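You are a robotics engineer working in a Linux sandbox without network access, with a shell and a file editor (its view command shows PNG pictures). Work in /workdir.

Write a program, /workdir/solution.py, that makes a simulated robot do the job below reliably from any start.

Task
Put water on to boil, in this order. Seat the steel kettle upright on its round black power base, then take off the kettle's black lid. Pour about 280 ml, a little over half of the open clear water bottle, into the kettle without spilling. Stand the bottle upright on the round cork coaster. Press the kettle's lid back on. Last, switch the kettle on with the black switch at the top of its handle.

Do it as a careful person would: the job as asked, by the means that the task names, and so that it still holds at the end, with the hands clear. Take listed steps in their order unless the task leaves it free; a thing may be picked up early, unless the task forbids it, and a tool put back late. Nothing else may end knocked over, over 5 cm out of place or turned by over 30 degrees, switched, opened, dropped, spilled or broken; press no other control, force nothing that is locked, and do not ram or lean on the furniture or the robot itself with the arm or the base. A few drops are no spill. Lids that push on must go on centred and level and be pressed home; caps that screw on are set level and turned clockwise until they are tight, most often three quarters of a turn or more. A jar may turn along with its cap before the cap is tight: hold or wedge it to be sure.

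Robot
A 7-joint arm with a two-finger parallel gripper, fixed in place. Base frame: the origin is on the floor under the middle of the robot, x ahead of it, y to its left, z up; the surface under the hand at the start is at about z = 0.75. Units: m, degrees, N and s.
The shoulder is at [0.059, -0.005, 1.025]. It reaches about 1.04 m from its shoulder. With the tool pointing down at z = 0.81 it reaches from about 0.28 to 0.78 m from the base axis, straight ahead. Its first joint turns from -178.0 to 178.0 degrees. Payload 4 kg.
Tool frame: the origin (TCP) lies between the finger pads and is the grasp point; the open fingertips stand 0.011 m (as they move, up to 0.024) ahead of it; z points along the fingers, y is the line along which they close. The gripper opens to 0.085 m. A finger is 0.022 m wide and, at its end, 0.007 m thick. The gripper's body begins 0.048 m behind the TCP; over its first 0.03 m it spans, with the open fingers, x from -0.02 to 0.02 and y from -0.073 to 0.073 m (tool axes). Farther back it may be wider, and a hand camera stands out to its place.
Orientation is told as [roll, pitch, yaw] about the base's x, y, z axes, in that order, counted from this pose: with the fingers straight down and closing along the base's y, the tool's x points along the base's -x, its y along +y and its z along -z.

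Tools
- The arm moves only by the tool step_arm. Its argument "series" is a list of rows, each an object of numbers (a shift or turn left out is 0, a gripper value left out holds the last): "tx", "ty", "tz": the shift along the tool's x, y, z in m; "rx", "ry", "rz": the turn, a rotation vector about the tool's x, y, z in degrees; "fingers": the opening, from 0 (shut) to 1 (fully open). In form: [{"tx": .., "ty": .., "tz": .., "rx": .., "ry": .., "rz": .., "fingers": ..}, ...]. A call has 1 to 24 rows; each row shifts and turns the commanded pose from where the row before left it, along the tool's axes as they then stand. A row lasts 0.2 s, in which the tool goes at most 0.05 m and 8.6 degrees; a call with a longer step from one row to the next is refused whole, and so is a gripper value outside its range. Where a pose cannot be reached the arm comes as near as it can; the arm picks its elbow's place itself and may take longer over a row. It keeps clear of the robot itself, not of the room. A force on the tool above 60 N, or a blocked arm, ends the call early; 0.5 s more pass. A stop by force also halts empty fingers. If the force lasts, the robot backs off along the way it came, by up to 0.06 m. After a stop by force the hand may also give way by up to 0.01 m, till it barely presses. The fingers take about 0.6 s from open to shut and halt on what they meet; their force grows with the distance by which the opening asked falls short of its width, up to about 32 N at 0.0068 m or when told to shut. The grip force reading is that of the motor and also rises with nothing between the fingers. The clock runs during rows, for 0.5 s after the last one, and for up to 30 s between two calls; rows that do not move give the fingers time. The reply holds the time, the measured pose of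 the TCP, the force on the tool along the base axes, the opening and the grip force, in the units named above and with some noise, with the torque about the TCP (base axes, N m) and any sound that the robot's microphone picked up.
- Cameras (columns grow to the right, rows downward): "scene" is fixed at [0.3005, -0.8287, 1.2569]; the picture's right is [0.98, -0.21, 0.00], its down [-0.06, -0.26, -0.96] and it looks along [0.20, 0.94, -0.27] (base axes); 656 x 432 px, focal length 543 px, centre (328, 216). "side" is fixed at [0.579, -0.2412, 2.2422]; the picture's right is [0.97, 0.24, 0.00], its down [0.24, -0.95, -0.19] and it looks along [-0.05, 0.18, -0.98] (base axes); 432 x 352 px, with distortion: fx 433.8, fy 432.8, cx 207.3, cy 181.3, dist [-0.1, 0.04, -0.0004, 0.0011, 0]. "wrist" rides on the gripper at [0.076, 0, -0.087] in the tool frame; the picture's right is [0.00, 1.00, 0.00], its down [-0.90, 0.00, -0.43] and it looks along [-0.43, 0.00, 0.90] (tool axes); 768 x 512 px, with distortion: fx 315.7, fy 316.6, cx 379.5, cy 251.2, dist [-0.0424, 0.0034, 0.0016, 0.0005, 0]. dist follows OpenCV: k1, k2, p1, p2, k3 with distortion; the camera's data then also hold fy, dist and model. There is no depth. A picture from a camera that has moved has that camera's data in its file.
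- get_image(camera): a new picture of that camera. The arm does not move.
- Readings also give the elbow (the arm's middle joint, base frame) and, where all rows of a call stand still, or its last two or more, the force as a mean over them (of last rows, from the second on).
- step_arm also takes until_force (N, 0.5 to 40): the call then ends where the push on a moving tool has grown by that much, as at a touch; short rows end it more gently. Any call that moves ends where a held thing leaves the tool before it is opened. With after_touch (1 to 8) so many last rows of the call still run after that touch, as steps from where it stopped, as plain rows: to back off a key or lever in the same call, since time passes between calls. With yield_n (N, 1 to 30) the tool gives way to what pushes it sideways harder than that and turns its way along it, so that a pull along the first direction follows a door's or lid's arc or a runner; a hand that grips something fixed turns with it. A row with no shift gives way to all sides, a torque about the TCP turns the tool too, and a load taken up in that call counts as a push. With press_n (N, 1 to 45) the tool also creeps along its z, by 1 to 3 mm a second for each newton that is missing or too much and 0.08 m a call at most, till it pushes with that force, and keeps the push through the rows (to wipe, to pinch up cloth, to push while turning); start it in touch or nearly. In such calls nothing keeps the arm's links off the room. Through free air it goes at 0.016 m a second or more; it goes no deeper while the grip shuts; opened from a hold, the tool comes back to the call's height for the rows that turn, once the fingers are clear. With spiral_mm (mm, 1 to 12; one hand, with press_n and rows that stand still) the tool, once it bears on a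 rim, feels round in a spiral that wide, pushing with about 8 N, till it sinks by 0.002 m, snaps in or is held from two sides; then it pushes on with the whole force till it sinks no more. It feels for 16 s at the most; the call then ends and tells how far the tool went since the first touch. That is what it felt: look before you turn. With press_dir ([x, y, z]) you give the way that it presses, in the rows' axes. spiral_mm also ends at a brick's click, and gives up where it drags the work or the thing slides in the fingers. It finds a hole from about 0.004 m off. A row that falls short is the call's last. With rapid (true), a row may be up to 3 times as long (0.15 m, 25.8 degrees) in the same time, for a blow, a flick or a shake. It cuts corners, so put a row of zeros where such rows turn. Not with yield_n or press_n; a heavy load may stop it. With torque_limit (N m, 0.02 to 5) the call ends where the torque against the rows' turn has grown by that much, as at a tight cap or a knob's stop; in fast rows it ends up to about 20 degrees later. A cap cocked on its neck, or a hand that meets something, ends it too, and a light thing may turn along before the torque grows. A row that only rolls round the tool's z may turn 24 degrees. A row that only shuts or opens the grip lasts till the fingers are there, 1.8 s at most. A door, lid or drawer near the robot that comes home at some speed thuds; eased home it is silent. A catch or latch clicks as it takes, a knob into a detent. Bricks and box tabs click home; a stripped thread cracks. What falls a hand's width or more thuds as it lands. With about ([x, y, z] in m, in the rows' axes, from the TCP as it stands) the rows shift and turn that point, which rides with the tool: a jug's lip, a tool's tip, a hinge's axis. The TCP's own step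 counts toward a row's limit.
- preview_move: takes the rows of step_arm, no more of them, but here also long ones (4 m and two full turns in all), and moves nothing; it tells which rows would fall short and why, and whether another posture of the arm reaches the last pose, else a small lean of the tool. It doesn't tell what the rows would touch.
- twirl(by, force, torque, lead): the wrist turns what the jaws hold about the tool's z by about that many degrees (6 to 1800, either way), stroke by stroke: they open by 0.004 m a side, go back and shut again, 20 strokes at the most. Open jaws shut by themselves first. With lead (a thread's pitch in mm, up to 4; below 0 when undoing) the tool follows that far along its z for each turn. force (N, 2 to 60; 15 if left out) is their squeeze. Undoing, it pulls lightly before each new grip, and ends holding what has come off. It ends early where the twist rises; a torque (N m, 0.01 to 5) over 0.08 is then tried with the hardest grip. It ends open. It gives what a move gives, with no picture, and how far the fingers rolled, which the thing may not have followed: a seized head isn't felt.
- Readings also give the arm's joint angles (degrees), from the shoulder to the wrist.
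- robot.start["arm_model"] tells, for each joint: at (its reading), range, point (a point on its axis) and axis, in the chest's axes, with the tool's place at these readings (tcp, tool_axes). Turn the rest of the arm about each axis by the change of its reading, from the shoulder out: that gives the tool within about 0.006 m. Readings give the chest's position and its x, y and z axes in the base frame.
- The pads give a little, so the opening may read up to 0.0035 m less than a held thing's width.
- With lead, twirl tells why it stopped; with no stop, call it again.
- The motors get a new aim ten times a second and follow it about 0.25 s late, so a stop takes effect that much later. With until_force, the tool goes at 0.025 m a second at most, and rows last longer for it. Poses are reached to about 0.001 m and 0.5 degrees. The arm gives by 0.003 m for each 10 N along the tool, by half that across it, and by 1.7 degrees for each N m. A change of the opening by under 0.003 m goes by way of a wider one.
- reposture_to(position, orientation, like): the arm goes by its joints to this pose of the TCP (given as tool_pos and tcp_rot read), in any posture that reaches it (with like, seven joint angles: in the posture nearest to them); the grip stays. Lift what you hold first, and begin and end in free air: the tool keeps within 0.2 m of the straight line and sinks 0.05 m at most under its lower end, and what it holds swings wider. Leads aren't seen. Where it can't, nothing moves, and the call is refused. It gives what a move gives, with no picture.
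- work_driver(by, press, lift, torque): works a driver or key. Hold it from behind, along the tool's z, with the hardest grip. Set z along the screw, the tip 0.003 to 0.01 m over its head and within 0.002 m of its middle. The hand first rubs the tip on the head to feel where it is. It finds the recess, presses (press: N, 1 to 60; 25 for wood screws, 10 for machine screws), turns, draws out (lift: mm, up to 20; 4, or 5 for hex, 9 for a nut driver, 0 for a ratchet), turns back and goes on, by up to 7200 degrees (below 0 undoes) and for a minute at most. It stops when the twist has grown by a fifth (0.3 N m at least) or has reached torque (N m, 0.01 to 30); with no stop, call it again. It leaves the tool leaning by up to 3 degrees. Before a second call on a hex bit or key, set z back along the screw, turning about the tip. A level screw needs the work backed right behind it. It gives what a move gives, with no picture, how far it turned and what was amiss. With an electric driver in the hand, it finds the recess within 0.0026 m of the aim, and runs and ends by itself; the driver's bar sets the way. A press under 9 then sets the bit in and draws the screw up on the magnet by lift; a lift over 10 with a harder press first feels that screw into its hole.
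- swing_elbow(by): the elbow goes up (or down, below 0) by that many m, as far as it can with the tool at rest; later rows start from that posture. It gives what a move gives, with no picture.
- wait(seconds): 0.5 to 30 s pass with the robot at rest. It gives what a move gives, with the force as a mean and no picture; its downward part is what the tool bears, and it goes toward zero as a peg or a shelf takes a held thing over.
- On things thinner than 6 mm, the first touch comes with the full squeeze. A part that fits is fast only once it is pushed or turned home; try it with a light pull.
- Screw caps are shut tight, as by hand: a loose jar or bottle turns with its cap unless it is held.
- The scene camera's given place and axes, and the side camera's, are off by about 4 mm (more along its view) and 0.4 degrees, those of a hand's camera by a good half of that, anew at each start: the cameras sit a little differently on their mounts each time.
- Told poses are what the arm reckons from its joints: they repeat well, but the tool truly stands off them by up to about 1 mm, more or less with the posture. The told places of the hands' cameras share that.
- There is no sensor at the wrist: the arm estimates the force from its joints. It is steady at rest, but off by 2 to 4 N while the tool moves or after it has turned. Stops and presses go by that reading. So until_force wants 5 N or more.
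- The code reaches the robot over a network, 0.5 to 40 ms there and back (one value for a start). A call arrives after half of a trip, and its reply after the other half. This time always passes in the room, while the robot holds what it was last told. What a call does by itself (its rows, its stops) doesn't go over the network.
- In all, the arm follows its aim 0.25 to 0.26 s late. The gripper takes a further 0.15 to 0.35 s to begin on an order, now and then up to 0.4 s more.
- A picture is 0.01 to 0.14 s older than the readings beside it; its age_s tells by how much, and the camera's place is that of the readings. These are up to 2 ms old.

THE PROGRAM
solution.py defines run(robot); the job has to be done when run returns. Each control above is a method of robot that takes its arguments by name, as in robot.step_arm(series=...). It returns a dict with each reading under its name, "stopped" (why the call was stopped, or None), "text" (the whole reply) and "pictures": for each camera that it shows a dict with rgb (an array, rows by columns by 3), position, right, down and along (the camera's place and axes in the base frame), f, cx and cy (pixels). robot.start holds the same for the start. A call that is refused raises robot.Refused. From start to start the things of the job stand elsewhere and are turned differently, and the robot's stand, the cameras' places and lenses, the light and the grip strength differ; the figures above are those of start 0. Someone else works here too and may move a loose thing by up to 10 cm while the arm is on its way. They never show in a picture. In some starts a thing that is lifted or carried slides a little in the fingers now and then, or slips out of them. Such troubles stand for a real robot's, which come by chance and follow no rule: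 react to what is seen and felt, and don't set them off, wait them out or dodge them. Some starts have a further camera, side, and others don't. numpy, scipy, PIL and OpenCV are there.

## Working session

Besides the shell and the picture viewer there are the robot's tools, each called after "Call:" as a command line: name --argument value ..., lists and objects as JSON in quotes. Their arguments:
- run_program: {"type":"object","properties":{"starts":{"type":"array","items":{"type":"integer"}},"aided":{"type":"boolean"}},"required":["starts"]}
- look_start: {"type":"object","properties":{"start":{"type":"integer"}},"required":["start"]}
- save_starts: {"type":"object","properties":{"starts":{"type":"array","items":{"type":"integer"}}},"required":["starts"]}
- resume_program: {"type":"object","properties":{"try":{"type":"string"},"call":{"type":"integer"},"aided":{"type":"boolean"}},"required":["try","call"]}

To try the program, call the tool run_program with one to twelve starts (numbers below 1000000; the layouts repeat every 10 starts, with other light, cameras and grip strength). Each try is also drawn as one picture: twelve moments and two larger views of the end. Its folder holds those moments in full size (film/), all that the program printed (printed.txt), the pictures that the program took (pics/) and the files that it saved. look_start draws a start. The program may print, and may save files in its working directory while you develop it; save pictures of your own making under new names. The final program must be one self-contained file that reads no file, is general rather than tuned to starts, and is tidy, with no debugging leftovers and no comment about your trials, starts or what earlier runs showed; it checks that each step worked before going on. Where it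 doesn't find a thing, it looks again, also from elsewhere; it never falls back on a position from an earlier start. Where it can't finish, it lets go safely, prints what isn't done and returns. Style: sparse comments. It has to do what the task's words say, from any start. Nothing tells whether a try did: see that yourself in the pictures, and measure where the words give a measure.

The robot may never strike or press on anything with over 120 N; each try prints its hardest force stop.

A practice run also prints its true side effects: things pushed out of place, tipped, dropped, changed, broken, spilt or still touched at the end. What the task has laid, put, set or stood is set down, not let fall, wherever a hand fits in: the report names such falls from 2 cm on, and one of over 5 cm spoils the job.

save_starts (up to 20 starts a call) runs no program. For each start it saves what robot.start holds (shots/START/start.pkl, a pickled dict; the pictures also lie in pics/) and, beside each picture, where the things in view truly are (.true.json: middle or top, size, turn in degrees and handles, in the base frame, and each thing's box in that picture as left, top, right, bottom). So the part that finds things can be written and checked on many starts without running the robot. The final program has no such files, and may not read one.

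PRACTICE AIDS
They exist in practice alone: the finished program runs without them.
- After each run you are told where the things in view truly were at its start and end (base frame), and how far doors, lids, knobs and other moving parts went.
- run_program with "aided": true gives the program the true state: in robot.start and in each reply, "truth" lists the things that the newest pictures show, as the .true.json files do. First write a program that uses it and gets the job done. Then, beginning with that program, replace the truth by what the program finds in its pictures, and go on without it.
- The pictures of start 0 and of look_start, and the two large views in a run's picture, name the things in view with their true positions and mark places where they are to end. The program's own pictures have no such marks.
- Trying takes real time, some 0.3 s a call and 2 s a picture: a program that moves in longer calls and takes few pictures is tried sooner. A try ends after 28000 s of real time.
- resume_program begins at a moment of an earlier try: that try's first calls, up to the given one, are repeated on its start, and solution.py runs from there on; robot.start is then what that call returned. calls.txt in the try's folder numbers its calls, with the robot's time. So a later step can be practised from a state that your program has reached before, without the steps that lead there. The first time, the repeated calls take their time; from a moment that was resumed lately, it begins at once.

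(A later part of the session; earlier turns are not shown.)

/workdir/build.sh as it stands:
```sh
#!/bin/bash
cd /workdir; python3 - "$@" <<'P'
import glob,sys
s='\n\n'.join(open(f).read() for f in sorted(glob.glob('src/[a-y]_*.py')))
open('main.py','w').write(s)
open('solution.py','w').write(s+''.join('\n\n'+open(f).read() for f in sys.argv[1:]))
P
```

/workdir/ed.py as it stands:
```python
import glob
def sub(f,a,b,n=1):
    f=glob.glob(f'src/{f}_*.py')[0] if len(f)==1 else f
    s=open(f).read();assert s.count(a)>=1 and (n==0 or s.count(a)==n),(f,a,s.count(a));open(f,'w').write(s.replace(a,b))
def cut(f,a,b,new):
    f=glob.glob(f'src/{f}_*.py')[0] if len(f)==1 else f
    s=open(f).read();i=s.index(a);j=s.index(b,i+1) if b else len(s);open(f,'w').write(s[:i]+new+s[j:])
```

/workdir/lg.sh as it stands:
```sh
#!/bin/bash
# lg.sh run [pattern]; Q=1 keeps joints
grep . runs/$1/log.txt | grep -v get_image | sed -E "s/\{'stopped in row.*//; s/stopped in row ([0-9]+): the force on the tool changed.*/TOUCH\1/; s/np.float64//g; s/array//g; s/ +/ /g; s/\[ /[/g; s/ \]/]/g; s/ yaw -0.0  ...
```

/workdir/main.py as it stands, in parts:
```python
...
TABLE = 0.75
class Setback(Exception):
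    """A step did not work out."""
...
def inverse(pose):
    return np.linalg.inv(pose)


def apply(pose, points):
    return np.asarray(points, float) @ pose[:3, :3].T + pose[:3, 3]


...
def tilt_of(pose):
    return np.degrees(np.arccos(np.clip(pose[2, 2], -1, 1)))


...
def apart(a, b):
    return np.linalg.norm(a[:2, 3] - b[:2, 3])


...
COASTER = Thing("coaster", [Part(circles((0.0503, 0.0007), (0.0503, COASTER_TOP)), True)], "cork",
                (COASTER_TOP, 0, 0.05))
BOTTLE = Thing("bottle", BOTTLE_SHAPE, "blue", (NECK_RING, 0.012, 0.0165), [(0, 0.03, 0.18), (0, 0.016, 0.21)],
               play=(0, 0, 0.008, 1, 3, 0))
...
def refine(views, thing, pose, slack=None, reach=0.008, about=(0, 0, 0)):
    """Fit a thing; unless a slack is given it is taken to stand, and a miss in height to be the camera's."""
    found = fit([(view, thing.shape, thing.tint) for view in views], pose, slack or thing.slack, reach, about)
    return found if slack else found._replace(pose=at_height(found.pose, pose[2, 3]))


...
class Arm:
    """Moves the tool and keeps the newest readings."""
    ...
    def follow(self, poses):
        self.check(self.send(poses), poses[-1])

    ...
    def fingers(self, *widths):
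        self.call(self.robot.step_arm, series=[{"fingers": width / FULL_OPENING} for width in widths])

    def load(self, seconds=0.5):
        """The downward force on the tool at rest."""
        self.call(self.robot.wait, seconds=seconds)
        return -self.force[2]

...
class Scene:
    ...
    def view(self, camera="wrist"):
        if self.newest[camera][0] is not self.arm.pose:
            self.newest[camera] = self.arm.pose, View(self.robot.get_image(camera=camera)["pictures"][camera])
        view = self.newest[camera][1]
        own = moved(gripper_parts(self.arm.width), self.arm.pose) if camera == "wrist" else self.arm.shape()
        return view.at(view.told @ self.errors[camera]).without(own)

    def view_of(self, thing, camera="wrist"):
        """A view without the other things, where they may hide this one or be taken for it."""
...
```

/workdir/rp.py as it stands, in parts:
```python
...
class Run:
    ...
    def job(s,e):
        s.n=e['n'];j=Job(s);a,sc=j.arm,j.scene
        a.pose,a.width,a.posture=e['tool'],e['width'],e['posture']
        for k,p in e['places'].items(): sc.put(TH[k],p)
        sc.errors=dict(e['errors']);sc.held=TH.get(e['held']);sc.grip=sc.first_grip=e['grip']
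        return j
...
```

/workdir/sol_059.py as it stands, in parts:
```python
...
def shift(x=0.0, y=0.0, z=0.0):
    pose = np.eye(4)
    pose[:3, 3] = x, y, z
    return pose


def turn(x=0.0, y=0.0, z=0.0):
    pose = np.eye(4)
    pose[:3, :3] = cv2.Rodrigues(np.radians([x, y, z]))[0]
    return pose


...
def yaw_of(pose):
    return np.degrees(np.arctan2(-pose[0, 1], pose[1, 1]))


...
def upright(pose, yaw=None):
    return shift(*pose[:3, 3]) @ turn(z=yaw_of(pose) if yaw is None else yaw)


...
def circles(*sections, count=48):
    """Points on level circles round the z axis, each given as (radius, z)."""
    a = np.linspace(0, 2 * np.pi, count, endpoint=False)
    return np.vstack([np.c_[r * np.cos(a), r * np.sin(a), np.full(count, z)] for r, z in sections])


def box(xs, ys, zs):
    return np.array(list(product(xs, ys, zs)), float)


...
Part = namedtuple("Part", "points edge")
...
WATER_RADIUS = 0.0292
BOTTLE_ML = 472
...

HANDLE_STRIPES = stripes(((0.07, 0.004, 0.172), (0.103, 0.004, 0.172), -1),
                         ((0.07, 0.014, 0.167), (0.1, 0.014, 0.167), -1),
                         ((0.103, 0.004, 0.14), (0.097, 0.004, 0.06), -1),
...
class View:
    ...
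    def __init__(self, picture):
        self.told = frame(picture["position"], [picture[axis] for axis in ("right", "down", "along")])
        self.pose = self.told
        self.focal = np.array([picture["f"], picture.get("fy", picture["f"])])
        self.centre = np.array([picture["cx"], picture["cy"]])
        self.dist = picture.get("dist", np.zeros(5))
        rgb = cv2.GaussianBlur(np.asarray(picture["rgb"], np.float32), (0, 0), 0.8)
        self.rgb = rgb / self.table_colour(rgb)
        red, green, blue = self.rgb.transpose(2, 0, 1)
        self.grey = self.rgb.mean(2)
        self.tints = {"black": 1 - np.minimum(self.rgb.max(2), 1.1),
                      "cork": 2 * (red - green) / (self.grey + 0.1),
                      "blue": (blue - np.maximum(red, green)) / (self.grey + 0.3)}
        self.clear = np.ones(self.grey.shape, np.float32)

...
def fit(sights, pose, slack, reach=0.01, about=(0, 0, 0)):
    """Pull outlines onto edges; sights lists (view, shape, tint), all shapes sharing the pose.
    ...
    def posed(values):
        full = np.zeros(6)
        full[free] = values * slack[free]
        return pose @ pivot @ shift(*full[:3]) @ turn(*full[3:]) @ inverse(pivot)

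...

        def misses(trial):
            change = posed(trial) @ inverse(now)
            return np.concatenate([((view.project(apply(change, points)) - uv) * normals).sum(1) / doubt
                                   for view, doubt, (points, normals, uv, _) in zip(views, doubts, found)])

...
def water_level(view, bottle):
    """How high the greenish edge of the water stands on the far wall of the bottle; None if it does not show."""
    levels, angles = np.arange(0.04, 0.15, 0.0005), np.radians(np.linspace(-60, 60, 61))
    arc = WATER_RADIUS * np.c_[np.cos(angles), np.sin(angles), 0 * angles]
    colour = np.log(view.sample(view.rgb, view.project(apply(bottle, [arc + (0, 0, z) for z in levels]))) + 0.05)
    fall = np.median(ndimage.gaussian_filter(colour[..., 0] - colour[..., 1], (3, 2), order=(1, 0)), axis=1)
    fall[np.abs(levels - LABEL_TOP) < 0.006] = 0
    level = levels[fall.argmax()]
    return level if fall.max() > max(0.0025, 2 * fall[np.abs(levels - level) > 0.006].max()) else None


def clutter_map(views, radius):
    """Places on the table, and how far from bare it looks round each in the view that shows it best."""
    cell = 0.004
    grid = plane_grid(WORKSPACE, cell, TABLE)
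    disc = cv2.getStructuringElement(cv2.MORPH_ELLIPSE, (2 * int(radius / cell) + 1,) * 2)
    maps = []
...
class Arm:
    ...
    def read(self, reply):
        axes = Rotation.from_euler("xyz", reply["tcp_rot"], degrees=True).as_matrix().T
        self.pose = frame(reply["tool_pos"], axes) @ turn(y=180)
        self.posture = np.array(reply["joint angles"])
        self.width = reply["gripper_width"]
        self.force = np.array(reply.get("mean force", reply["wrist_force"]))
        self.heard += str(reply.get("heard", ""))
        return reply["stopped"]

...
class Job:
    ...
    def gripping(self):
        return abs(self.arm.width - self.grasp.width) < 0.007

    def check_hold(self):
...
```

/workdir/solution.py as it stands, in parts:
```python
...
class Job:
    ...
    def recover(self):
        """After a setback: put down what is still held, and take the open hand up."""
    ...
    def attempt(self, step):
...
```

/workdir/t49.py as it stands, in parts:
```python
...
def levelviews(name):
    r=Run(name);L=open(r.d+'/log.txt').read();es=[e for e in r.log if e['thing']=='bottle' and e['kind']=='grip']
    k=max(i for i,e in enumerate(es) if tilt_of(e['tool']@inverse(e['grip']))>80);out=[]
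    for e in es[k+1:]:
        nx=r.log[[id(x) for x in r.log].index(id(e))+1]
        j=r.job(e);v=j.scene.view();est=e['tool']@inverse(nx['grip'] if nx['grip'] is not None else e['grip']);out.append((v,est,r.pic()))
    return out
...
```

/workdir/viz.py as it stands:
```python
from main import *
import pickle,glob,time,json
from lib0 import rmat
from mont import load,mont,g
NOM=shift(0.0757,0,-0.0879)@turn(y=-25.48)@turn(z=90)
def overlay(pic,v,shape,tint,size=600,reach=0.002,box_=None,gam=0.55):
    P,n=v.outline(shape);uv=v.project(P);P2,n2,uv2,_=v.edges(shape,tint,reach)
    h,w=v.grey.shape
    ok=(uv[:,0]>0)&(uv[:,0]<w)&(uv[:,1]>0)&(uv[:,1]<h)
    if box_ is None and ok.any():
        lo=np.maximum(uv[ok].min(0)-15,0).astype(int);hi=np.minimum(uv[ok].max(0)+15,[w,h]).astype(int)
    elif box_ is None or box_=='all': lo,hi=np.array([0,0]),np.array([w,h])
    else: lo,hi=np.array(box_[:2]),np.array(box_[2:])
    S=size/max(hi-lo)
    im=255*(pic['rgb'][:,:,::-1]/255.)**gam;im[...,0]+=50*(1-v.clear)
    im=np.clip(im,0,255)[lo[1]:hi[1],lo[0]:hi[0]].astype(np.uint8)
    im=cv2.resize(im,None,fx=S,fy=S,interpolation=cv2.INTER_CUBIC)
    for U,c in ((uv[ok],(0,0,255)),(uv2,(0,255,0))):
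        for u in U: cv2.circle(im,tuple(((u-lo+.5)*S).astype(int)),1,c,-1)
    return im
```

```bash
cd /workdir && cat > t53.py <<'P'
from rp import *
def seqs(names):
    for name in names:
        r=Run(name);es=[e for e in r.log if e['thing']=='bottle' and e['kind']=='grip' and e['width']>.052]
        out=[]
        for e in es:
            j=r.job(e);out.append((e,j.scene.view_of(BOTTLE)))
        yield name,out
if __name__=='__main__':
  for name,s in seqs(sys.argv[1:]):
    print(name)
    for e,v in s:
        tool=e['tool'];p0=tool@inverse(e['grip']);row=[]
        c=apply(inverse(tool),e['T']['water bottle']['centre'])*1e3
        for play in ((0,0,.008,1,3,0),(.01,.002,.01,5,10,0)):
            p=p0
            for reach in (.012,.004,.002):
                f=refine([v],BOTTLE,p if play[0] else p0,play,reach,(inverse(p)@tool)[:3,3]);p=f.pose
            q=inverse(tool)@p
            row.append(f"{(apply(q,(0,0,.1045))*1e3-c).round(0)} a{np.degrees(np.arctan2(q[0,2],-q[2,2])):.1f} t{tilt_of(p):.1f} {f.share:.2f}")
        print(f" #{e['n']} true c{c.round(0)} t{e['T']['water bottle']['tilt']} |",' | '.join(row))
P
python3 t53.py 060_start218 058_start178 029_start139 060_start211 | sed 's/ \+/ /g; s/\. / /g; s/\.\]/]/g'
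```

```text
060_start218
 #95 true c[-6 -1 8] t0 | [-2 1 -1] a63.8 t1.7 0.75 | [-1 2 5] a61.6 t0.5 0.99
 #97 true c[-5 -1 9] t0 | [-2 2 2] a62.5 t0.5 0.99 | [-1 2 4] a61.5 t0.5 1.00
 #106 true c[-42 0 16] t1 | [36 1 -5] a62.7 t0.9 0.15 | [ 36 1 -15] a59.6 t3.9 0.20
 #129 true c[-6 -0 8] t0 | [-2 0 -1] a63.7 t1.5 0.66 | [-1 1 6] a60.9 t1.3 0.99
 #131 true c[-6 -1 8] t0 | [-2 2 3] a62.6 t0.5 0.93 | [-0 1 7] a60.7 t1.4 0.99
 #135 true c[-8 -0 8] t1 | [-1 1 4] a61.2 t1.6 0.99 | [-1 1 5] a60.8 t1.8 0.99
 #137 true c[-8 -0 9] t41 | [-2 2 4] a61.2 t39.9 0.99 | [-1 1 5] a60.8 t40.5 0.99
 #143 true c[-9 -0 8] t88 | [-1 1 5] a61.2 t87.2 0.85 | [-1 -0 6] a60.6 t88.2 0.86
 #147 true c[-8 -1 8] t2 | [-1 2 5] a61.2 t0.9 0.99 | [-1 0 5] a60.9 t1.7 0.98
 #150 true c[-10 -0 6] t0 | [0 1 7] a59.3 t2.1 0.96 | [-0 1 6] a59.7 t1.8 0.96
 #154 true c[-9 -1 7] t1 | [0 2 6] a59.5 t1.9 0.98 | [-0 2 5] a60.0 t1.4 0.97
 #158 true c[-11 0 7] t1 | [1 1 7] a58.2 t1.7 0.97 | [0 0 6] a59.0 t0.9 0.96
058_start178
 #97 true c[-6 0 5] t0 | [-1 -0 1] a62.6 t1.0 0.90 | [ 1 -1 5] a60.7 t1.0 0.99
 #99 true c[-6 -0 6] t0 | [-0 0 2] a62.3 t0.7 0.96 | [1 0 5] a60.7 t1.1 0.99
 #103 true c[-9 -0 7] t4 | [-1 0 4] a58.9 t3.7 0.51 | [1 1 6] a55.9 t6.7 0.99
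 #105 true c[-9 0 7] t39 | [0 0 3] a57.4 t39.3 0.98 | [2 0 5] a55.8 t39.4 0.99
 #111 true c[-9 0 7] t88 | [ 0 -0 4] a57.5 t87.3 0.87 | [ 2 -1 7] a55.6 t87.8 0.88
 #115 true c[-14 -1 9] t2 | [1 1 5] a54.1 t3.9 0.75 | [3 1 9] a51.2 t6.7 1.00
 #118 true c[-15 0 9] t2 | [ 2 -0 5] a54.4 t0.6 1.00 | [ 5 -0 10] a50.5 t3.4 1.00
 #122 true c[-15 0 9] t2 | [2 0 5] a54.5 t1.0 1.00 | [ 5 -0 10] a50.6 t3.2 1.00
 #126 true c[-14 0 9] t2 | [1 0 5] a54.4 t0.9 1.00 | [ 5 -0 10] a50.6 t3.2 1.00
 #129 true c[-15 1 10] t2 | [ 2 -0 4] a54.3 t0.2 1.00 | [ 5 -1 10] a50.6 t4.0 1.00
 #133 true c[-14 0 10] t1 | [1 0 4] a54.7 t0.1 1.00 | [ 5 -0 10] a50.7 t4.0 1.00
 #137 true c[-14 1 9] t1 | [ 1 -0 5] a54.6 t0.1 0.99 | [ 4 -0 9] a51.5 t3.2 0.99
029_start139
 #119 true c[-8 0 5] t0 | [ 1 -0 2] a62.6 t0.7 0.91 | [ 2 -1 5] a61.0 t1.3 0.99
 #121 true c[-7 0 5] t0 | [ 1 -1 3] a62.2 t0.2 0.97 | [ 2 -1 5] a60.9 t1.1 1.00
 #125 true c[-7 0 5] t0 | [ 1 -1 3] a62.3 t0.2 0.96 | [ 2 -0 6] a60.8 t1.5 1.00
 #127 true c[-8 -0 5] t40 | [ 1 -1 3] a62.3 t39.6 0.96 | [2 0 6] a61.0 t40.1 0.99
 #133 true c[-7 -1 4] t89 | [0 1 4] a62.2 t87.7 0.88 | [1 1 6] a60.9 t88.1 0.94
 #137 true c[-7 0 4] t1 | [ 1 -1 3] a62.1 t0.9 0.96 | [ 2 -1 6] a60.8 t1.5 0.97
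 #140 true c[-9 0 3] t1 | [ 4 -1 5] a58.8 t3.5 0.19 | [ 1 -1 4] a59.6 t2.7 0.94
 #144 true c[-10 -0 3] t1 | [ 2 -0 7] a57.9 t4.2 0.92 | [ 1 -0 4] a59.6 t2.5 0.95
 #148 true c[-10 0 4] t3 | [ 2 -1 6] a58.2 t0.5 0.97 | [ 1 -1 3] a59.9 t2.1 0.96
060_start211
 #99 true c[-5 -0 9] t0 | [-3 0 -1] a63.8 t1.6 0.89 | [-1 0 3] a61.7 t0.5 1.00
 #101 true c[-5 0 9] t0 | [-2 0 2] a62.1 t0.1 1.00 | [-1 -0 3] a61.3 t0.8 1.00
 #105 true c[-9 -1 10] t3 | [-1 1 3] a59.2 t3.3 1.00 | [-1 1 4] a58.3 t4.1 1.00
 #109 true c[-8 -0 10] t39 | [-1 0 3] a59.1 t39.2 0.98 | [-1 0 4] a58.4 t39.1 0.98
 #115 true c[-8 0 10] t88 | [-2 0 3] a59.0 t87.6 0.89 | [-2 0 4] a58.3 t87.8 0.89
 #119 true c[-9 0 10] t1 | [-1 0 3] a59.0 t1.2 0.99 | [-0 -0 4] a58.3 t1.1 0.99
 #122 true c[-8 -0 10] t1 | [-1 1 2] a59.2 t0.2 1.00 | [-1 -0 4] a58.2 t0.9 1.00
 #126 true c[-9 -0 10] t1 | [-1 1 3] a59.3 t0.6 0.98 | [-0 0 5] a58.0 t1.0 0.99
 #130 true c[-8 0 10] t1 | [-2 0 2] a59.4 t0.3 0.99 | [-1 -1 4] a58.4 t1.0 0.99
```

```bash
cd /workdir && cat mkexp.py; echo ----; cat x1.py; echo ----; cat e_9.py | head -60; echo ----; sed -n 96,101p runs/060_start218/calls.txt
```

```text
# mkexp.py run call expfile : solution.py that rebuilds the job at that call and runs exp(job, robot)
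import sys,os,pickle,base64,zlib
os.system('./build.sh dbg.py')
from rp import *
r=Run(sys.argv[1]);n=int(sys.argv[2]);later=[e for e in r.log if e['n']>=n];e=[e for e in r.log if e['n']<=n][-1]
if os.environ.get('NEXT'): e=later[0]
st={k:r.start[k] for k in ('arm_model','chest position','chest axes')}
def plain(x): return {k:plain(v) for k,v in x.items()} if isinstance(x,dict) else x.tolist() if isinstance(x,np.ndarray) else x
D=plain(dict(st=st,cams=list(r.start['pictures']),places=e['places'],errors=e['errors'],held=e['held'],grip=e['grip'],T=e['T']))
open('solution.py','a').write(f'''
_D={D!r}
def _run(robot):
    _T.update(_D['T']); s = robot.wait(seconds=0.5)
    robot.start = {{**s, **_D['st'], 'pictures': {{c: robot.get_image(camera=c)['pictures'][c] for c in _D['cams']}}}}
    job = Job(robot); sc = job.scene; TH = {{t.name: t for t in (KETTLE, OPEN_KETTLE, LID, BASE, COASTER, BOTTLE)}}
    for k, p in _D['places'].items(): sc.put(TH[k], np.array(p))
    sc.errors = {{k: np.array(v) for k, v in _D['errors'].items()}}
    if _D['held']:
        sc.held, sc.grip = TH[_D['held']], np.array(_D['grip']); sc.first_grip = sc.grip
        job.grasp = min((g for g, _ in LOOP_GRASPS + BOTTLE_GRASPS + lid_grasps(np.eye(4)) if g.thing is sc.held), key=lambda g: strides(g.grip, sc.grip, .01, 5))
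    exp(job, robot)
'''+open(sys.argv[3]).read())
----
def _run(robot):
    job = Job(robot); arm, sc = job.arm, job.scene
    rng = np.random.default_rng(int(robot.start['pictures']['wrist']['f'] * 1000))
    for step in (job.survey, job.seat_kettle): job.attempt(step)
    for k in range(4):
        done = []
        def step():
            if done: return print('FOUND', _ps(sc.places[LID]), _err(LID, sc.places[LID]))
            spots = job.look_for_room()
            try: job.pick_lid(None, spots)
            except OutOfReach:
                job.nudge_lid(); raise
            arm.move(at_height(arm.pose, 1.02))
            job.carry(None, spots)
            done.append(1)
            lean = 180 - tilt_of(arm.pose)
            with suppress(Setback): arm.move(arm.pose @ turn(y=rng.uniform(55, 70) * (1 if (arm.pose[:2, 0] @ arm.pose[:2, 3] > 0) else -1)), rate=35)
            a = rng.uniform(0, 6.28); d = arm.pose[:3, :3].T @ np.array([np.cos(a), np.sin(a), 0]) * .03
            row = dict(tx=d[0], ty=d[1], tz=d[2], fingers=.6)
            arm.call(robot.step_arm, series=[row] * 2)
            arm.load(2); sc.view(); print('DROP', _T['kettle lid']['centre'], _T['kettle lid']['tilt'])
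            job.check_hold()
        if not job.attempt(step): return print('FAILED')
    print('closed', job.attempt(job.close_kettle))
_N = 60
----
from ed import *
cut('f','swing = 64 if','            found = surest(found, *','''slides = product(thing.play[4] * np.linspace(-12, 12, 15), np.arange(-0.01, 0.035, 0.01))
''')
sub('g','''        arm.heard = ""
''','')
sub('g','if "snap" not in arm.heard:','if not self.lid_snapped():',2)
sub('g','if arm.heard.rfind("pop") > arm.heard.rfind("snap"):','if not self.lid_snapped():')
sub('g','''    def close_kettle''','''    def lid_snapped(self):
        return self.arm.heard.rfind("snap") > self.arm.heard.rfind("pop")

    def close_kettle''')
sub('dbg.py',"np.linalg.norm(p - _S.last[k]) > 0.004:","(np.linalg.norm(p - _S.last[k]) > 0.004 or (k in ('mug','bottle cap','white tray','saucer') and (p != _S.last[k]).any())):")
sub('dbg.py',"if not l.startswith((' ', '==')))","if not l.startswith((' ', '==')) or '!!' in l and 'kettle' not in l and 'curtain' not in l)")
----
96 157.3 s get_image
97 159.0 s step_arm
98 159.0 s get_image
99 161.6 s step_arm
100 163.5 s step_arm
101 164.8 s step_arm
```

```bash
cd /workdir && cp -r src src_bak10 && cat > e_10.py <<'P'
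from ed import *
import glob
def where(text): return [f for f in glob.glob('src/*.py') if text in open(f).read()][0]
def S(a,b): sub(where(a),a,b)
S('''        self.width = reply["gripper_width"]
''','''        self.width, self.pinch = reply["gripper_width"], reply["finger_force"]
''')
S('''        return abs(self.arm.width - self.grasp.width) < 0.007
''','''        return abs(self.arm.width - self.grasp.width) < 0.007 and self.arm.pinch > 4
''')
S('''                      "blue": (blue''','''                      "green": 8 * cv2.GaussianBlur(np.log((green + 0.05) / (red + 0.05)), (0, 0), 1.2),
                      "blue": (blue''')
S('''    level = levels[fall.argmax()]
    return level if fall.max() > max(0.0025, 2 * fall[np.abs(levels - level) > 0.006].max()) else None
''','''    level = levels[fall.argmax()]
    if fall.max() < max(0.0025, 2 * fall[np.abs(levels - level) > 0.006].max()):
        return None
    # The size of the surface tells its depth even where the bottle's lean is not well known.
    surface = upright(bottle @ shift(z=level))
    for _ in range(2):
        surface = fit([(view, WATER_SHAPE, "green")], surface, (0.02, 0.02, 0.04, 0, 0, 0), 0.006).pose
    return (inverse(bottle) @ surface)[2, 3]
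''')
S('''
HANDLE_STRIPES = ''','''WATER_SHAPE = [Part(circles((WATER_RADIUS - 0.001, 0)), True), Part(box((-0.04, -0.004), (-0.04, 0.04), (0,)), False)]

HANDLE_STRIPES = ''')
S('''        def misses(trial):
            change = posed(trial) @ inverse(now)''','''        def misses(guess):
            change = posed(guess) @ inverse(now)''')
P
python3 e_10.py && ./build.sh && cat > t54.py <<'P'
from t49 import *
import sol_059 as old
ml=lambda l:round(BOTTLE_ML-1e6*np.pi*WATER_RADIUS**2*l) if l else None
R=[]
for d in sorted(sum((glob.glob(f'runs/{a}*') for a in sys.argv[1:]),[])):
    L=open(d+'/log.txt').read()
    if '== close_kettle' not in L: continue
    errs=re.findall(r'grip bottle .*tilt (\S+) ERR \[(.*?)\]',L);k=max(i for i,e in enumerate(errs) if float(e[0])>80);out=[]
    for (v,est,p),e in list(zip(levelviews(d[5:]),errs[k+1:]))[:3]:
        c=apply(est,(0,0,.1045))-np.array(e[1].split(),float)/1000;T=shift(*c)@turn(z=yaw_of(est))@shift(z=-.1045)
        a,b,n=ml(old.water_level(v,est)),ml(old.water_level(v,T)),ml(water_level(v,est))
        out.append(f"{a}/{b}/{n}")
        if a and b: R.append((a,b,n))
    print(d[5:8],d[-3:],*out)
R=np.array(R);print(R.mean(0),R.std(0),(R-R[:,1:2]).std(0))
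P
python3 t54.py 029 057 058 060
```

```text
029 120 272/275/287 272/272/284 None/None/None
029 127 276/284/289 286/283/290 None/None/None
029 133 272/272/269 268/267/268 None/None/None
029 139 280/266/278 325/270/274 331/None/265
029 141 283/286/279 293/291/280 None/None/None
029 142 274/272/273 267/270/275 None/None/None
029 144 284/278/289 279/280/293 None/None/None
029 145 None/243/None 267/251/267 270/None/265
029 146 260/263/269 264/264/269 None/None/None
029 148 297/297/296 299/299/300 298/293/296
057 160 294/278/300 295/280/297 297/279/295
057 162 298/289/276 294/283/278 294/289/278
057 163 327/298/293 334/306/293 333/309/293
057 165 262/271/276 267/270/274 266/270/271
057 167 309/299/304 305/291/304 309/301/303
058 161 263/270/262 259/263/263 None/None/None
058 164 289/286/302 287/289/303 None/None/None
058 170 293/291/298 291/287/298 None/None/None
058 171 276/286/270 274/275/272 None/None/None
058 172 282/275/284 280/275/285 None/None/None
058 173 283/272/276 289/278/274 None/None/None
058 174 293/283/278 299/289/279 299/None/270
058 175 286/291/293 284/295/293 None/None/None
058 176 284/267/265 275/268/266 None/None/None
058 177 282/283/283 276/280/284 None/None/None
058 178 None/None/None 302/274/271 297/272/270
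058 179 282/280/287 282/283/291 286/289/286
060 211 279/274/261 275/276/263 None/None/None
060 214 283/278/283 283/283/282 None/None/None
060 217 302/294/310 302/294/311 306/None/304
060 218 299/286/276 311/280/276 311/278/275
[287.5217 281.0145 283.0435] [16.6443 11.179  12.6874] [11.716   0.      8.9975]
```

```bash
cd /workdir && cat > e10.py <<'P'
def exp(job, robot):
    job.recover()
    for step in (job.pour, job.stand_bottle): print(job.attempt(step))
P
python3 mkexp.py 060_start218 99 e10.py && tail -4 solution.py | cut -c1-100
```

```text
    exp(job, robot)
def exp(job, robot):
    job.recover()
    for step in (job.pour, job.stand_bottle): print(job.attempt(step))
```

Call:
resume_program --try "060_start218" --call 99 --aided true

```text
start 218: the program ran to its end; ended at 264 s after 62 calls; force stops 0; side effects: none; picture: runs/061_start218/film.png
truly, at the start (base frame, m): steel kettle middle [0.616, 0.09, 0.839], turned 149.0 degrees; kettle base top [0.806, -0.034, 0.763], turned 10.0 degrees; water bottle middle [0.541, -0.118, 0.854], turned -108.0 degrees; coaster top [0.353, -0.279, 0.756], turned 153.0 degrees; kettle switch middle [0.56, 0.124, 0.93], turned to 0.0 degrees (shut 0.0, open 14.0); coaster middle [0.353, -0.279, 0.753], turned 153.0 degrees
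truly, at the end (base frame, m): steel kettle middle [0.78, -0.046, 0.852], turned -150.0 degrees; kettle base top [0.806, -0.034, 0.763], turned 10.0 degrees; water bottle middle [0.353, -0.276, 0.86], turned -127.0 degrees; coaster top [0.353, -0.279, 0.756], turned 154.0 degrees; kettle switch middle [0.723, -0.079, 0.943], turned to -0.0 degrees (shut 0.0, open 14.0); coaster middle [0.353, -0.279, 0.753], turned 154.0 degrees; mug middle [0.515, -0.4, 0.797], turned -125.0 degrees; bottle cap middle [0.59, -0.26, 0.757], turned -90.0 degrees
truly, parts that move: kettle switch turns from 0 (shut) to 14 (open) degrees: 0 at the start, 0 to 0 on the way, -0 at the end
About 274 ml are poured.
True
True
END t 264.2 calls 62 switch -0.0
```

```bash
cd /workdir && cat x3.py | head -30; cat > x4.py <<'P'
def _run(robot, full=_run):
    mode = int(robot.start['pictures']['wrist']['f'] * 1000) % 3
    done = []; follow = Arm.follow
    def dropping(arm, poses):
        job = _S.job
        if job.scene.held is BOTTLE and not done:
            foot = (poses[-1] @ inverse(job.scene.grip))[2, 3] - TABLE; now = (arm.pose @ inverse(job.scene.grip))[2, 3] - TABLE
            if (mode == 0 and not job.tips and apart(arm.pose, poses[-1]) > .05) or (mode == 1 and job.tips and foot < .04) or (mode == 2 and job.tips and apart(arm.pose, job.places[COASTER]) < .2):
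                done.append(1); k = len(poses) // 4 if mode != 1 else len(poses) - 2
                follow(arm, poses[:max(k, 1)]); arm.fingers(.066, .066, .05); job.scene.view()
                print('DROP mode', mode, round(now, 3), _T['water bottle']['centre'], _T['water bottle']['tilt'])
                if mode != 1: raise Setback('the held thing left the tool')
                poses = poses[k:]
        follow(arm, poses)
    Arm.follow = dropping
    full(robot)
_N = 900
P
./build.sh dbg.py x4.py; python3 - <<'P'
import pickle,glob
for n in range(0,20):
    try: s=pickle.load(open(f'/workdir/shots/{n}/start.pkl','rb'))
    except: continue
    print(n,int(s['pictures']['wrist']['f']*1000)%3,end=' | ')
P
```

```text
_rng = None; _did = set()
def _fool(job, thing, key):
    global _rng
    if thing is None or key in _did: return
    _did.add(key)
    sc = job.scene
    _rng = _rng or np.random.default_rng(int(sc.newest['wrist'][1].focal[0] * 1000))
    p = sc.places[thing]; group = job.stack(thing)
    for _ in range(50):
        a = _rng.uniform(0, 6.28); d = _rng.uniform(.03, .1)
        T = shift(d * np.cos(a), d * np.sin(a)) @ p @ turn(z=_rng.uniform(-30, 30)) @ inverse(p)
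        if all(o in group or o is sc.held or apart(q, T @ p) > .15 for o, q in sc.places.items()) and .3 < apart(T @ p, np.eye(4)) < .84: break
    for o in group:
        if o is sc.held: continue
        sc.put(o, T @ sc.places[o], [v.at(T @ v.pose) for v in sc.records[o]])
    print('FOOL', thing.name, round(d, 3))
_wrap(Job, 'reach_for', before=lambda s, th, *a: _fool(s, th, ('r', th.name, s.tips, s.scene.over_seat(KETTLE) if KETTLE in s.places else 0)))
_wrap(Job, 'carry', before=lambda s, th, *a: _fool(s, th, ('c', th and th.name)))
_N = 900
0 1 | 1 1 | 2 1 | 3 1 | 4 1 | 5 1 | 6 1 | 7 1 | 8 1 | 9 1 | 10 1 | 11 1 | 12 1 | 13 1 | 14 1 | 15 1 | 16 1 | 17 1 | 18 1 | 19 1 | 
```

```bash
cd /workdir && sed -i "s/int(robot.start\['pictures'\]\['wrist'\]\['f'\] \* 1000) % 3/int(abs(robot.start['tool_pos'][1] + robot.start['pictures']['scene']['position'][0]) * 1000) % 3/" x4.py && ./build.sh dbg.py x4.py; python3 - <<'P'
import pickle,glob
for n in range(0,20):
    try: s=pickle.load(open(f'/workdir/shots/{n}/start.pkl','rb'))
    except: continue
    print(n,s['pictures']['wrist']['f'],int(abs(s['tool_pos'][1]+s['pictures']['scene']['position'][0])*1000)%3,end=' | ')
P
```

```text
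0 315.7 0 | 1 315.7 0 | 2 315.7 1 | 3 315.7 2 | 4 315.7 2 | 5 315.7 1 | 6 315.7 0 | 7 315.7 0 | 8 315.7 0 | 9 315.7 2 | 10 315.7 0 | 11 315.7 0 | 12 315.7 0 | 13 315.7 2 | 14 315.7 0 | 15 315.7 1 | 16 315.7 2 | 17 315.7 2 | 18 315.7 1 | 19 315.7 2 | 
```

Call:
run_program --starts '[0,7,2,3,4]' --aided true

```text
start 0: the program ran to its end; ended at 353 s after 348 calls; force stops 0; side effects: water bottle tipped; spilled 179 ml or g; spilled 161 ml, which were soaked up; water bottle was dropped, not set down; something was spilt; picture: runs/062_start0/film.png
truly, at the start (base frame, m): steel kettle middle [0.661, 0.225, 0.839], turned 20.0 degrees; kettle base top [0.557, 0.003, 0.763], turned -155.0 degrees; water bottle middle [0.695, -0.211, 0.854], turned -24.0 degrees; coaster top [0.39, -0.017, 0.756], turned 99.0 degrees; kettle switch middle [0.723, 0.248, 0.93], turned to 0.0 degrees (shut 0.0, open 14.0); coaster middle [0.39, -0.017, 0.753], turned 99.0 degrees
truly, at the end (base frame, m): steel kettle middle [0.576, -0.017, 0.852], turned -45.0 degrees; kettle base top [0.557, 0.003, 0.763], turned -155.0 degrees; water bottle middle [0.748, -0.28, 0.779], turned 40.0 degrees; coaster top [0.39, -0.017, 0.756], turned 99.0 degrees; kettle switch middle [0.622, -0.064, 0.943], turned to -0.0 degrees (shut 0.0, open 14.0); white curtain middle [0.949, 0.086, 1.351], its own corners [[0.934, 0.437, 0.752], [1.019, -0.299, 0.751], [0.971, -0.213, 1.964], [0.929, 0.399, 1.965]], 5% lying open; striped curtain middle [0.925, -0.437, 1.351], its own corners [[0.81, -0.08, 0.751], [0.936, -0.807, 0.747], [0.983, -0.74, 2.01], [0.884, -0.13, 2.003]], 7% lying open; bottle cap middle [0.59, -0.21, 0.757], turned -90.0 degrees
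truly, parts that move: kettle switch turns from 0 (shut) to 14 (open) degrees: 0 at the start, 0 to 0 on the way, -0 at the end
DROP mode 0 0.241 [0.748, -0.28, 0.779] 90
Setback: the held thing left the tool.
Setback: a move was refused: it found no way there; nothing moved.
Setback: a move was refused: it found no way there; nothing moved.
Setback: a move was refused: it found no way there; nothing moved.
Setback: a move was refused: it found no way there; nothing moved.
Setback: a move was refused: it found no way there; nothing moved.
Setback: a move was refused: it found no way there; nothing moved.
Setback: a move was refused: it found no way there; nothing moved.
Not done: pouring the water; standing the bottle on the coaster; pressing the lid back on; switching the kettle on
END t 353.1 calls 334 switch -0.0

start 7: the program ran to its end; ended at 385 s after 253 calls; force stops 0; side effects: none; picture: runs/062_start7/film.png
truly, at the start (base frame, m): steel kettle middle [0.47, 0.264, 0.839], turned 40.0 degrees; kettle base top [0.744, 0.02, 0.763], turned 99.0 degrees; water bottle middle [0.664, -0.299, 0.854], turned -86.0 degrees; coaster top [0.313, -0.086, 0.756], turned -166.0 degrees; kettle switch middle [0.521, 0.307, 0.93], turned to 0.0 degrees (shut 0.0, open 14.0); kettle lid middle [0.451, 0.248, 0.912], turned 40.0 degrees; coaster middle [0.313, -0.086, 0.753], turned -166.0 degrees; mug middle [0.515, -0.3, 0.797], turned -125.0 degrees; bottle cap middle [0.59, -0.16, 0.757], turned -90.0 degrees
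truly, at the end (base frame, m): steel kettle middle [0.762, 0.001, 0.852], turned -45.0 degrees; water bottle middle [0.315, -0.083, 0.86], turned -115.0 degrees; coaster top [0.313, -0.086, 0.756], turned -166.0 degrees; kettle lid middle [0.744, 0.019, 0.925], turned -45.0 degrees; kettle cord middle [0.834, -0.011, 0.76]; kettle base middle [0.744, 0.02, 0.761], turned 176.0 degrees; white curtain middle [0.949, 0.136, 1.351], its own corners [[0.934, 0.487, 0.752], [1.019, -0.249, 0.751], [0.971, -0.163, 1.964], [0.929, 0.449, 1.965]], 5% lying open; bottle cap middle [0.59, -0.16, 0.757], turned -90.0 degrees
truly, parts that move: kettle switch turns from 0 (shut) to 14 (open) degrees: 0 at the start, 0 to 14 on the way, 14 at the end; sundries drawer slides from 0 (shut) to 310 (open) mm: 0 at the start, 0 to 0 on the way, 0 at the end
DROP mode 0 0.115 [0.665, -0.264, 0.855] 0
Setback: the held thing left the tool.
The water's level does not show; the amount is judged by the bottle's tilt.
   !! water bottle moved [ 0.319 -0.08   0.862] -> [ 0.324 -0.074  0.86 ] tilt 0 yaw -118.0
Setback: the bottle is not on the coaster.
END t 384.3 calls 253 switch 14.0

start 2: the program ran to its end; ended at 274 s after 180 calls; force stops 0; side effects: none; picture: runs/062_start2/film.png
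truly, at the start (base frame, m): steel kettle middle [0.472, 0.077, 0.839], turned 51.0 degrees; kettle base top [0.654, 0.001, 0.763], turned 81.0 degrees; water bottle middle [0.73, -0.296, 0.854], turned 161.0 degrees; coaster top [0.296, -0.026, 0.756], turned -11.0 degrees; kettle switch middle [0.513, 0.129, 0.93], turned to 0.0 degrees (shut 0.0, open 14.0); kettle lid middle [0.456, 0.058, 0.912], turned 51.0 degrees
truly, at the end (base frame, m): steel kettle middle [0.66, 0.028, 0.852], turned 75.0 degrees; water bottle middle [0.297, -0.032, 0.86], turned 91.0 degrees; coaster top [0.293, -0.026, 0.756], turned -11.0 degrees; kettle lid middle [0.654, 0.004, 0.925], turned 75.0 degrees; kettle base middle [0.654, 0.001, 0.761], turned 158.0 degrees; kettle cord middle [0.779, -0.034, 0.776]; white curtain middle [0.949, 0.036, 1.351], its own corners [[0.934, 0.387, 0.752], [1.019, -0.349, 0.751], [0.971, -0.263, 1.964], [0.929, 0.349, 1.965]], 5% lying open; white tray middle [0.676, 0.379, 0.758], turned -88.0 degrees; face cloth middle [0.674, 0.392, 0.764], its own corners [[0.539, 0.346, 0.773], [0.541, 0.437, 0.773], [0.803, 0.436, 0.77], [0.8, 0.344, 0.767]], 36% lying open
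truly, parts that move: kettle switch turns from 0 (shut) to 14 (open) degrees: 0 at the start, 0 to 14 on the way, 14 at the end; cutlery drawer slides from 0 (shut) to 310 (open) mm: 0 at the start, 0 to 0 on the way, 0 at the end
About 270 ml are poured.
DROP mode 1 0.116 [0.3, -0.031, 0.861] 3
   !! water bottle moved [ 0.297 -0.028  0.861] -> [ 0.297 -0.032  0.86 ] tilt 0 yaw 91.0
END t 273.7 calls 180 switch 14.0

start 3: the program ran to its end; ended at 330 s after 212 calls; force stops 0; side effects: none; picture: runs/062_start3/film.png
truly, at the start (base frame, m): steel kettle middle [0.56, 0.127, 0.839], turned 90.0 degrees; kettle base top [0.714, 0.091, 0.763], turned 166.0 degrees; water bottle middle [0.645, -0.14, 0.854], turned -72.0 degrees; coaster top [0.442, -0.242, 0.756], turned -70.0 degrees; kettle switch middle [0.56, 0.193, 0.93], turned to 0.0 degrees (shut 0.0, open 14.0); kettle lid middle [0.56, 0.102, 0.912], turned 90.0 degrees
truly, at the end (base frame, m): steel kettle middle [0.689, 0.096, 0.852], turned 165.0 degrees; water bottle middle [0.442, -0.241, 0.86], turned -144.0 degrees; coaster top [0.442, -0.242, 0.756], turned -70.0 degrees; kettle switch middle [0.625, 0.112, 0.939], turned to 14.0 degrees (shut 0.0, open 14.0); kettle lid middle [0.713, 0.089, 0.925], turned 165.0 degrees; kettle base middle [0.714, 0.091, 0.761], turned -117.0 degrees; kettle cord middle [0.841, -0.086, 0.769]; white tray middle [0.726, 0.379, 0.758], turned -88.0 degrees; face cloth middle [0.724, 0.392, 0.764], its own corners [[0.589, 0.346, 0.773], [0.591, 0.437, 0.773], [0.853, 0.436, 0.77], [0.85, 0.344, 0.767]], 36% lying open
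truly, parts that move: kettle switch turns from 0 (shut) to 14 (open) degrees: 0 at the start, 0 to 14 on the way, 14 at the end; cutlery drawer slides from 0 (shut) to 310 (open) mm: 0 at the start, 0 to 0 on the way, 0 at the end; sundries drawer slides from 0 (shut) to 310 (open) mm: 0 at the start, 0 to 0 on the way, 0 at the end
About 289 ml are poured.
DROP mode 2 0.117 [0.554, -0.163, 0.854] 0
Setback: the held thing left the tool.
END t 329.7 calls 212 switch 14.0

start 4: the program ran to its end; ended at 305 s after 195 calls; force stops 0; side effects: none; picture: runs/062_start4/film.png
truly, at the start (base frame, m): steel kettle middle [0.644, 0.242, 0.839], turned 85.0 degrees; kettle base top [0.668, -0.015, 0.763], turned -20.0 degrees; water bottle middle [0.649, -0.271, 0.854], turned 173.0 degrees; coaster top [0.298, -0.078, 0.756], turned -96.0 degrees; kettle switch middle [0.65, 0.308, 0.93], turned to 0.0 degrees (shut 0.0, open 14.0); mug middle [0.515, -0.3, 0.797], turned -125.0 degrees; bottle cap middle [0.59, -0.16, 0.757], turned -90.0 degrees; coaster middle [0.298, -0.078, 0.753], turned -96.0 degrees
truly, at the end (base frame, m): steel kettle middle [0.683, 0.007, 0.852], turned 60.0 degrees; water bottle middle [0.299, -0.076, 0.86], turned 133.0 degrees; coaster top [0.298, -0.078, 0.756], turned -96.0 degrees; kettle switch middle [0.715, 0.065, 0.939], turned to 14.0 degrees (shut 0.0, open 14.0); kettle lid middle [0.67, -0.014, 0.925], turned 59.0 degrees; kettle base middle [0.668, -0.015, 0.761], turned 57.0 degrees; kettle cord middle [0.856, 0.02, 0.76]; white curtain middle [0.949, 0.136, 1.351], its own corners [[0.934, 0.487, 0.752], [1.019, -0.249, 0.751], [0.971, -0.162, 1.964], [0.929, 0.449, 1.965]],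 5% lying open; socket lead middle [0.975, -0.127, 0.865]; bottle cap middle [0.59, -0.16, 0.757], turned -90.0 degrees
truly, parts that move: kettle switch turns from 0 (shut) to 14 (open) degrees: 0 at the start, 0 to 14 on the way, 14 at the end; sundries drawer slides from 0 (shut) to 310 (open) mm: 0 at the start, 0 to 0 on the way, 0 at the end
About 277 ml are poured.
DROP mode 2 0.115 [0.435, -0.087, 0.854] 0
Setback: the held thing left the tool.
END t 304.8 calls 195 switch 14.0
```

```bash
cd /workdir && Q=1 W=170 ./lg.sh 062_start0 | sed -n '/DROP/,$p' | sed -E 's/ F\[[^]]*\]//; s/ T\[.*//' | head -70
```

```text
DROP mode 0 .241 [.748, -.28, .779] 90
Setback: the held thing left the tool.
== recover t=175.2
 #101 t177.5 step6 p[.6414 -.1637 1.1062] w0.0851/0 q[-43 19 -8 105 98 -42 -69]
 #102 t179.8 step9 p[.5641 -.1847 1.1484] w0.0851/0 q[-50 10 -4 108 106 -54 -74]
 #103 t181.0 step3 p[.5644 -.1846 1.1479] w0.0851/0 q[-50 10 -4 108 106 -54 -74]
== find_astray t=181.0
 plan cost 1.54 of 8 cpu .0 {posture: ([13, -8, 25, 95, 5, 57, -2])}
 #104 t187.4 repo0 p[.4851 -.1208 1.2] w0.0851/0 q[8 -8 21 96 4 57 -1]
 obs bottle False [1v .00/0 3v .00/0] [.6486 -.162 .75] yaw 15.1 ERR [-99.4 118. 75.5] tt 90
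 plan cost .06 of 8 cpu .0 {posture: ([13, -7, 0, 95, 2, 57, -3])}
 #108 t189.7 repo0 p[.4911 .0958 1.2003] w0.0851/0 q[13 -7 0 95 2 57 -3]
 obs bottle False [1v .00/0 3v .00/0] [.6486 -.162 .75] yaw 15.1 ERR [-99.4 118. 75.5] tt 90
 plan cost .24 of 7 cpu .0 {posture: ([-47, -5, 0, 93, -5, 57, 10])}
 #112 t193.5 repo0 p[.3886 -.315 1.1998] w0.0851/0 q[-42 -5 4 93 -5 57 9]
 obs bottle False [1v .32/9 ..3.. 3v .16/9] [.6486 -.162 .75] yaw 15.1 ERR [-99.4 118. 75.5] tt 90
 plan cost .09 of 8 cpu .0 {posture: ([-16, 14, 0, 72, -1, 59, 3])}
 #116 t196.4 repo0 p[.6311 -.1574 1.2005] w0.0851/0 q[-18 14 -2 72 0 59 2]
 obs bottle False [1v .00/0 3v .00/0] [.6486 -.162 .75] yaw 15.1 ERR [-99.4 118. 75.5] tt 90
 plan cost 1.79 of 3 cpu .0 {posture: ([-82, -29, -25, 105, -36, 76, 44])}
 plan cost .07 of 8 cpu .0 {posture: ([-17, -7, 0, 95, -2, 57, 4])}
 #120 t198.7 repo0 p[.4848 -.1209 1.2004] w0.0851/0 q[-20 -7 -2 95 -3 57 4]
 obs bottle False [1v .00/0 3v .00/0] [.6486 -.162 .756] yaw 15.1 ERR [-99.4 118. 81.5] tt 90
 plan cost .09 of 8 cpu .0 {posture: ([13, -7, 0, 95, 2, 57, -3])}
 #124 t201.1 repo0 p[.4905 .0954 1.2] w0.0851/0 q[11 -7 -2 95 2 57 -3]
 obs bottle False [1v .00/0 3v .00/0] [.6486 -.162 .756] yaw 15.1 ERR [-99.4 118. 81.5] tt 90
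 plan cost .24 of 7 cpu .0 {posture: ([-47, -5, 0, 93, -5, 57, 10])}
 #128 t205.0 repo0 p[.3885 -.3152 1.1997] w0.0851/0 q[-48 -5 0 93 -6 57 10]
 obs bottle False [1v .24/7 ..3.. 3v .12/7] [.6486 -.162 .756] yaw 15.1 ERR [-99.4 118. 81.5] tt 90
 plan cost .10 of 8 cpu .0 {posture: ([-16, 14, 0, 72, -1, 59, 3])}
 #132 t207.6 repo0 p[.6309 -.1574 1.1994] w0.0851/0 q[-17 14 -1 73 -1 58 2]
 obs bottle False [1v .00/0 3v .00/0] [.6486 -.162 .756] yaw 15.1 ERR [-99.4 118. 81.5] tt 90
 plan cost 1.79 of 3 cpu .0 {posture: ([-82, -29, -25, 105, -36, 76, 44])}
Setback: a move was refused: it found no way there; nothing moved.
== recover t=207.6
 #136 t209.2 step3 p[.6306 -.1578 1.1998] w0.0851/0 q[-17 14 -1 73 -1 58 2]
== find_astray t=209.2
 plan cost .07 of 8 cpu .0 {posture: ([-17, -7, 0, 95, -2, 57, 4])}
 #137 t211.0 repo0 p[.4843 -.1208 1.1999] w0.0851/0 q[-18 -7 0 95 -2 57 4]
 obs bottle False [1v .00/0 3v .00/0] [.6486 -.162 .75] yaw 15.1 ERR [-99.4 118. 75.5] tt 90
 plan cost .09 of 8 cpu .0 {posture: ([13, -7, 0, 95, 2, 57, -3])}
 #141 t213.5 repo0 p[.4905 .0955 1.2] w0.0851/0 q[13 -7 0 95 2 57 -3]
 obs bottle False [1v .00/0 3v .00/0] [.6486 -.162 .75] yaw 15.1 ERR [-99.4 118. 75.5] tt 90
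 plan cost .24 of 7 cpu .0 {posture: ([-47, -5, 0, 93, -5, 57, 10])}
 #145 t217.3 repo0 p[.3877 -.3147 1.1999] w0.0851/0 q[-43 -5 4 93 -5 57 9]
 obs bottle False [1v .32/9 ..3.. 3v .16/9] [.6486 -.162 .75] yaw 15.1 ERR [-99.4 118. 75.5] tt 90
 plan cost .09 of 8 cpu .0 {posture: ([-16, 14, 0, 72, -1, 59, 3])}
 #149 t220.1 repo0 p[.6312 -.1573 1.1998] w0.0851/0 q[-18 14 -2 72 0 59 2]
 obs bottle False [1v .00/0 3v .00/0] [.6486 -.162 .75] yaw 15.1 ERR [-99.4 118. 75.5] tt 90
 plan cost 1.79 of 3 cpu .0 {posture: ([-82, -29, -25, 105, -36, 76, 44])}
 plan cost .07 of 8 cpu .0 {posture: ([-17, -7, 0, 95, -2, 57, 4])}
 #153 t222.3 repo0 p[.4844 -.1215 1.2] w0.0851/0 q[-20 -7 -2 95 -3 57 4]
 obs bottle False [1v .00/0 3v .00/0] [.6486 -.162 .756] yaw 15.1 ERR [-99.4 118. 81.5] tt 90
 plan cost .09 of 8 cpu .0 {posture: ([13, -7, 0, 95, 2, 57, -3])}
 #157 t224.8 repo0 p[.4906 .0955 1.1997] w0.0851/0 q[11 -7 -2 95 2 57 -3]
 obs bottle False [1v .00/0 3v .00/0] [.6486 -.162 .756] yaw 15.1 ERR [-99.4 118. 81.5] tt 90
 plan cost .24 of 7 cpu .0 {posture: ([-47, -5, 0, 93, -5, 57, 10])}
 #161 t228.6 repo0 p[.3881 -.3152 1.1996] w0.0851/0 q[-45 -5 2 93 -5 57 10]
 obs bottle False [1v .25/7 ..3.. 3v .12/7] [.6486 -.162 .756] yaw 15.1 ERR [-99.4 118. 81.5] tt 90
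 plan cost .09 of 8 cpu .0 {posture: ([-16, 14, 0, 72, -1, 59, 3])}
 #165 t232.0 repo0 p[.6295 -.1579 1.2003] w0.0851/0 q[-17 14 -1 72 -1 59 2]
 obs bottle False [1v .00/0 3v .00/0] [.6486 -.162 .756] yaw 15.1 ERR [-99.4 118. 81.5] tt 90
 plan cost 1.79 of 3 cpu .0 {posture: ([-82, -29, -25, 105, -36, 76, 44])}
Setback: a move was refused: it found no way there; nothing moved.
== recover t=232.0
 #169 t234.4 step3 p[.6311 -.1575 1.2003] w0.0851/0 q[-17 14 -1 72 -1 59 2]
== find_astray t=234.4
 plan cost .07 of 8 cpu .0 {posture: ([-17, -7, 0, 95, -2, 57, 4])}
 #170 t236.1 repo0 p[.4846 -.1213 1.2001] w0.0851/0 q[-18 -7 -1 95 -2 57 4]
 obs bottle False [1v .00/0 3v .00/0] [.6486 -.162 .75] yaw 15.1 ERR [-99.4 118. 75.5] tt 90
```

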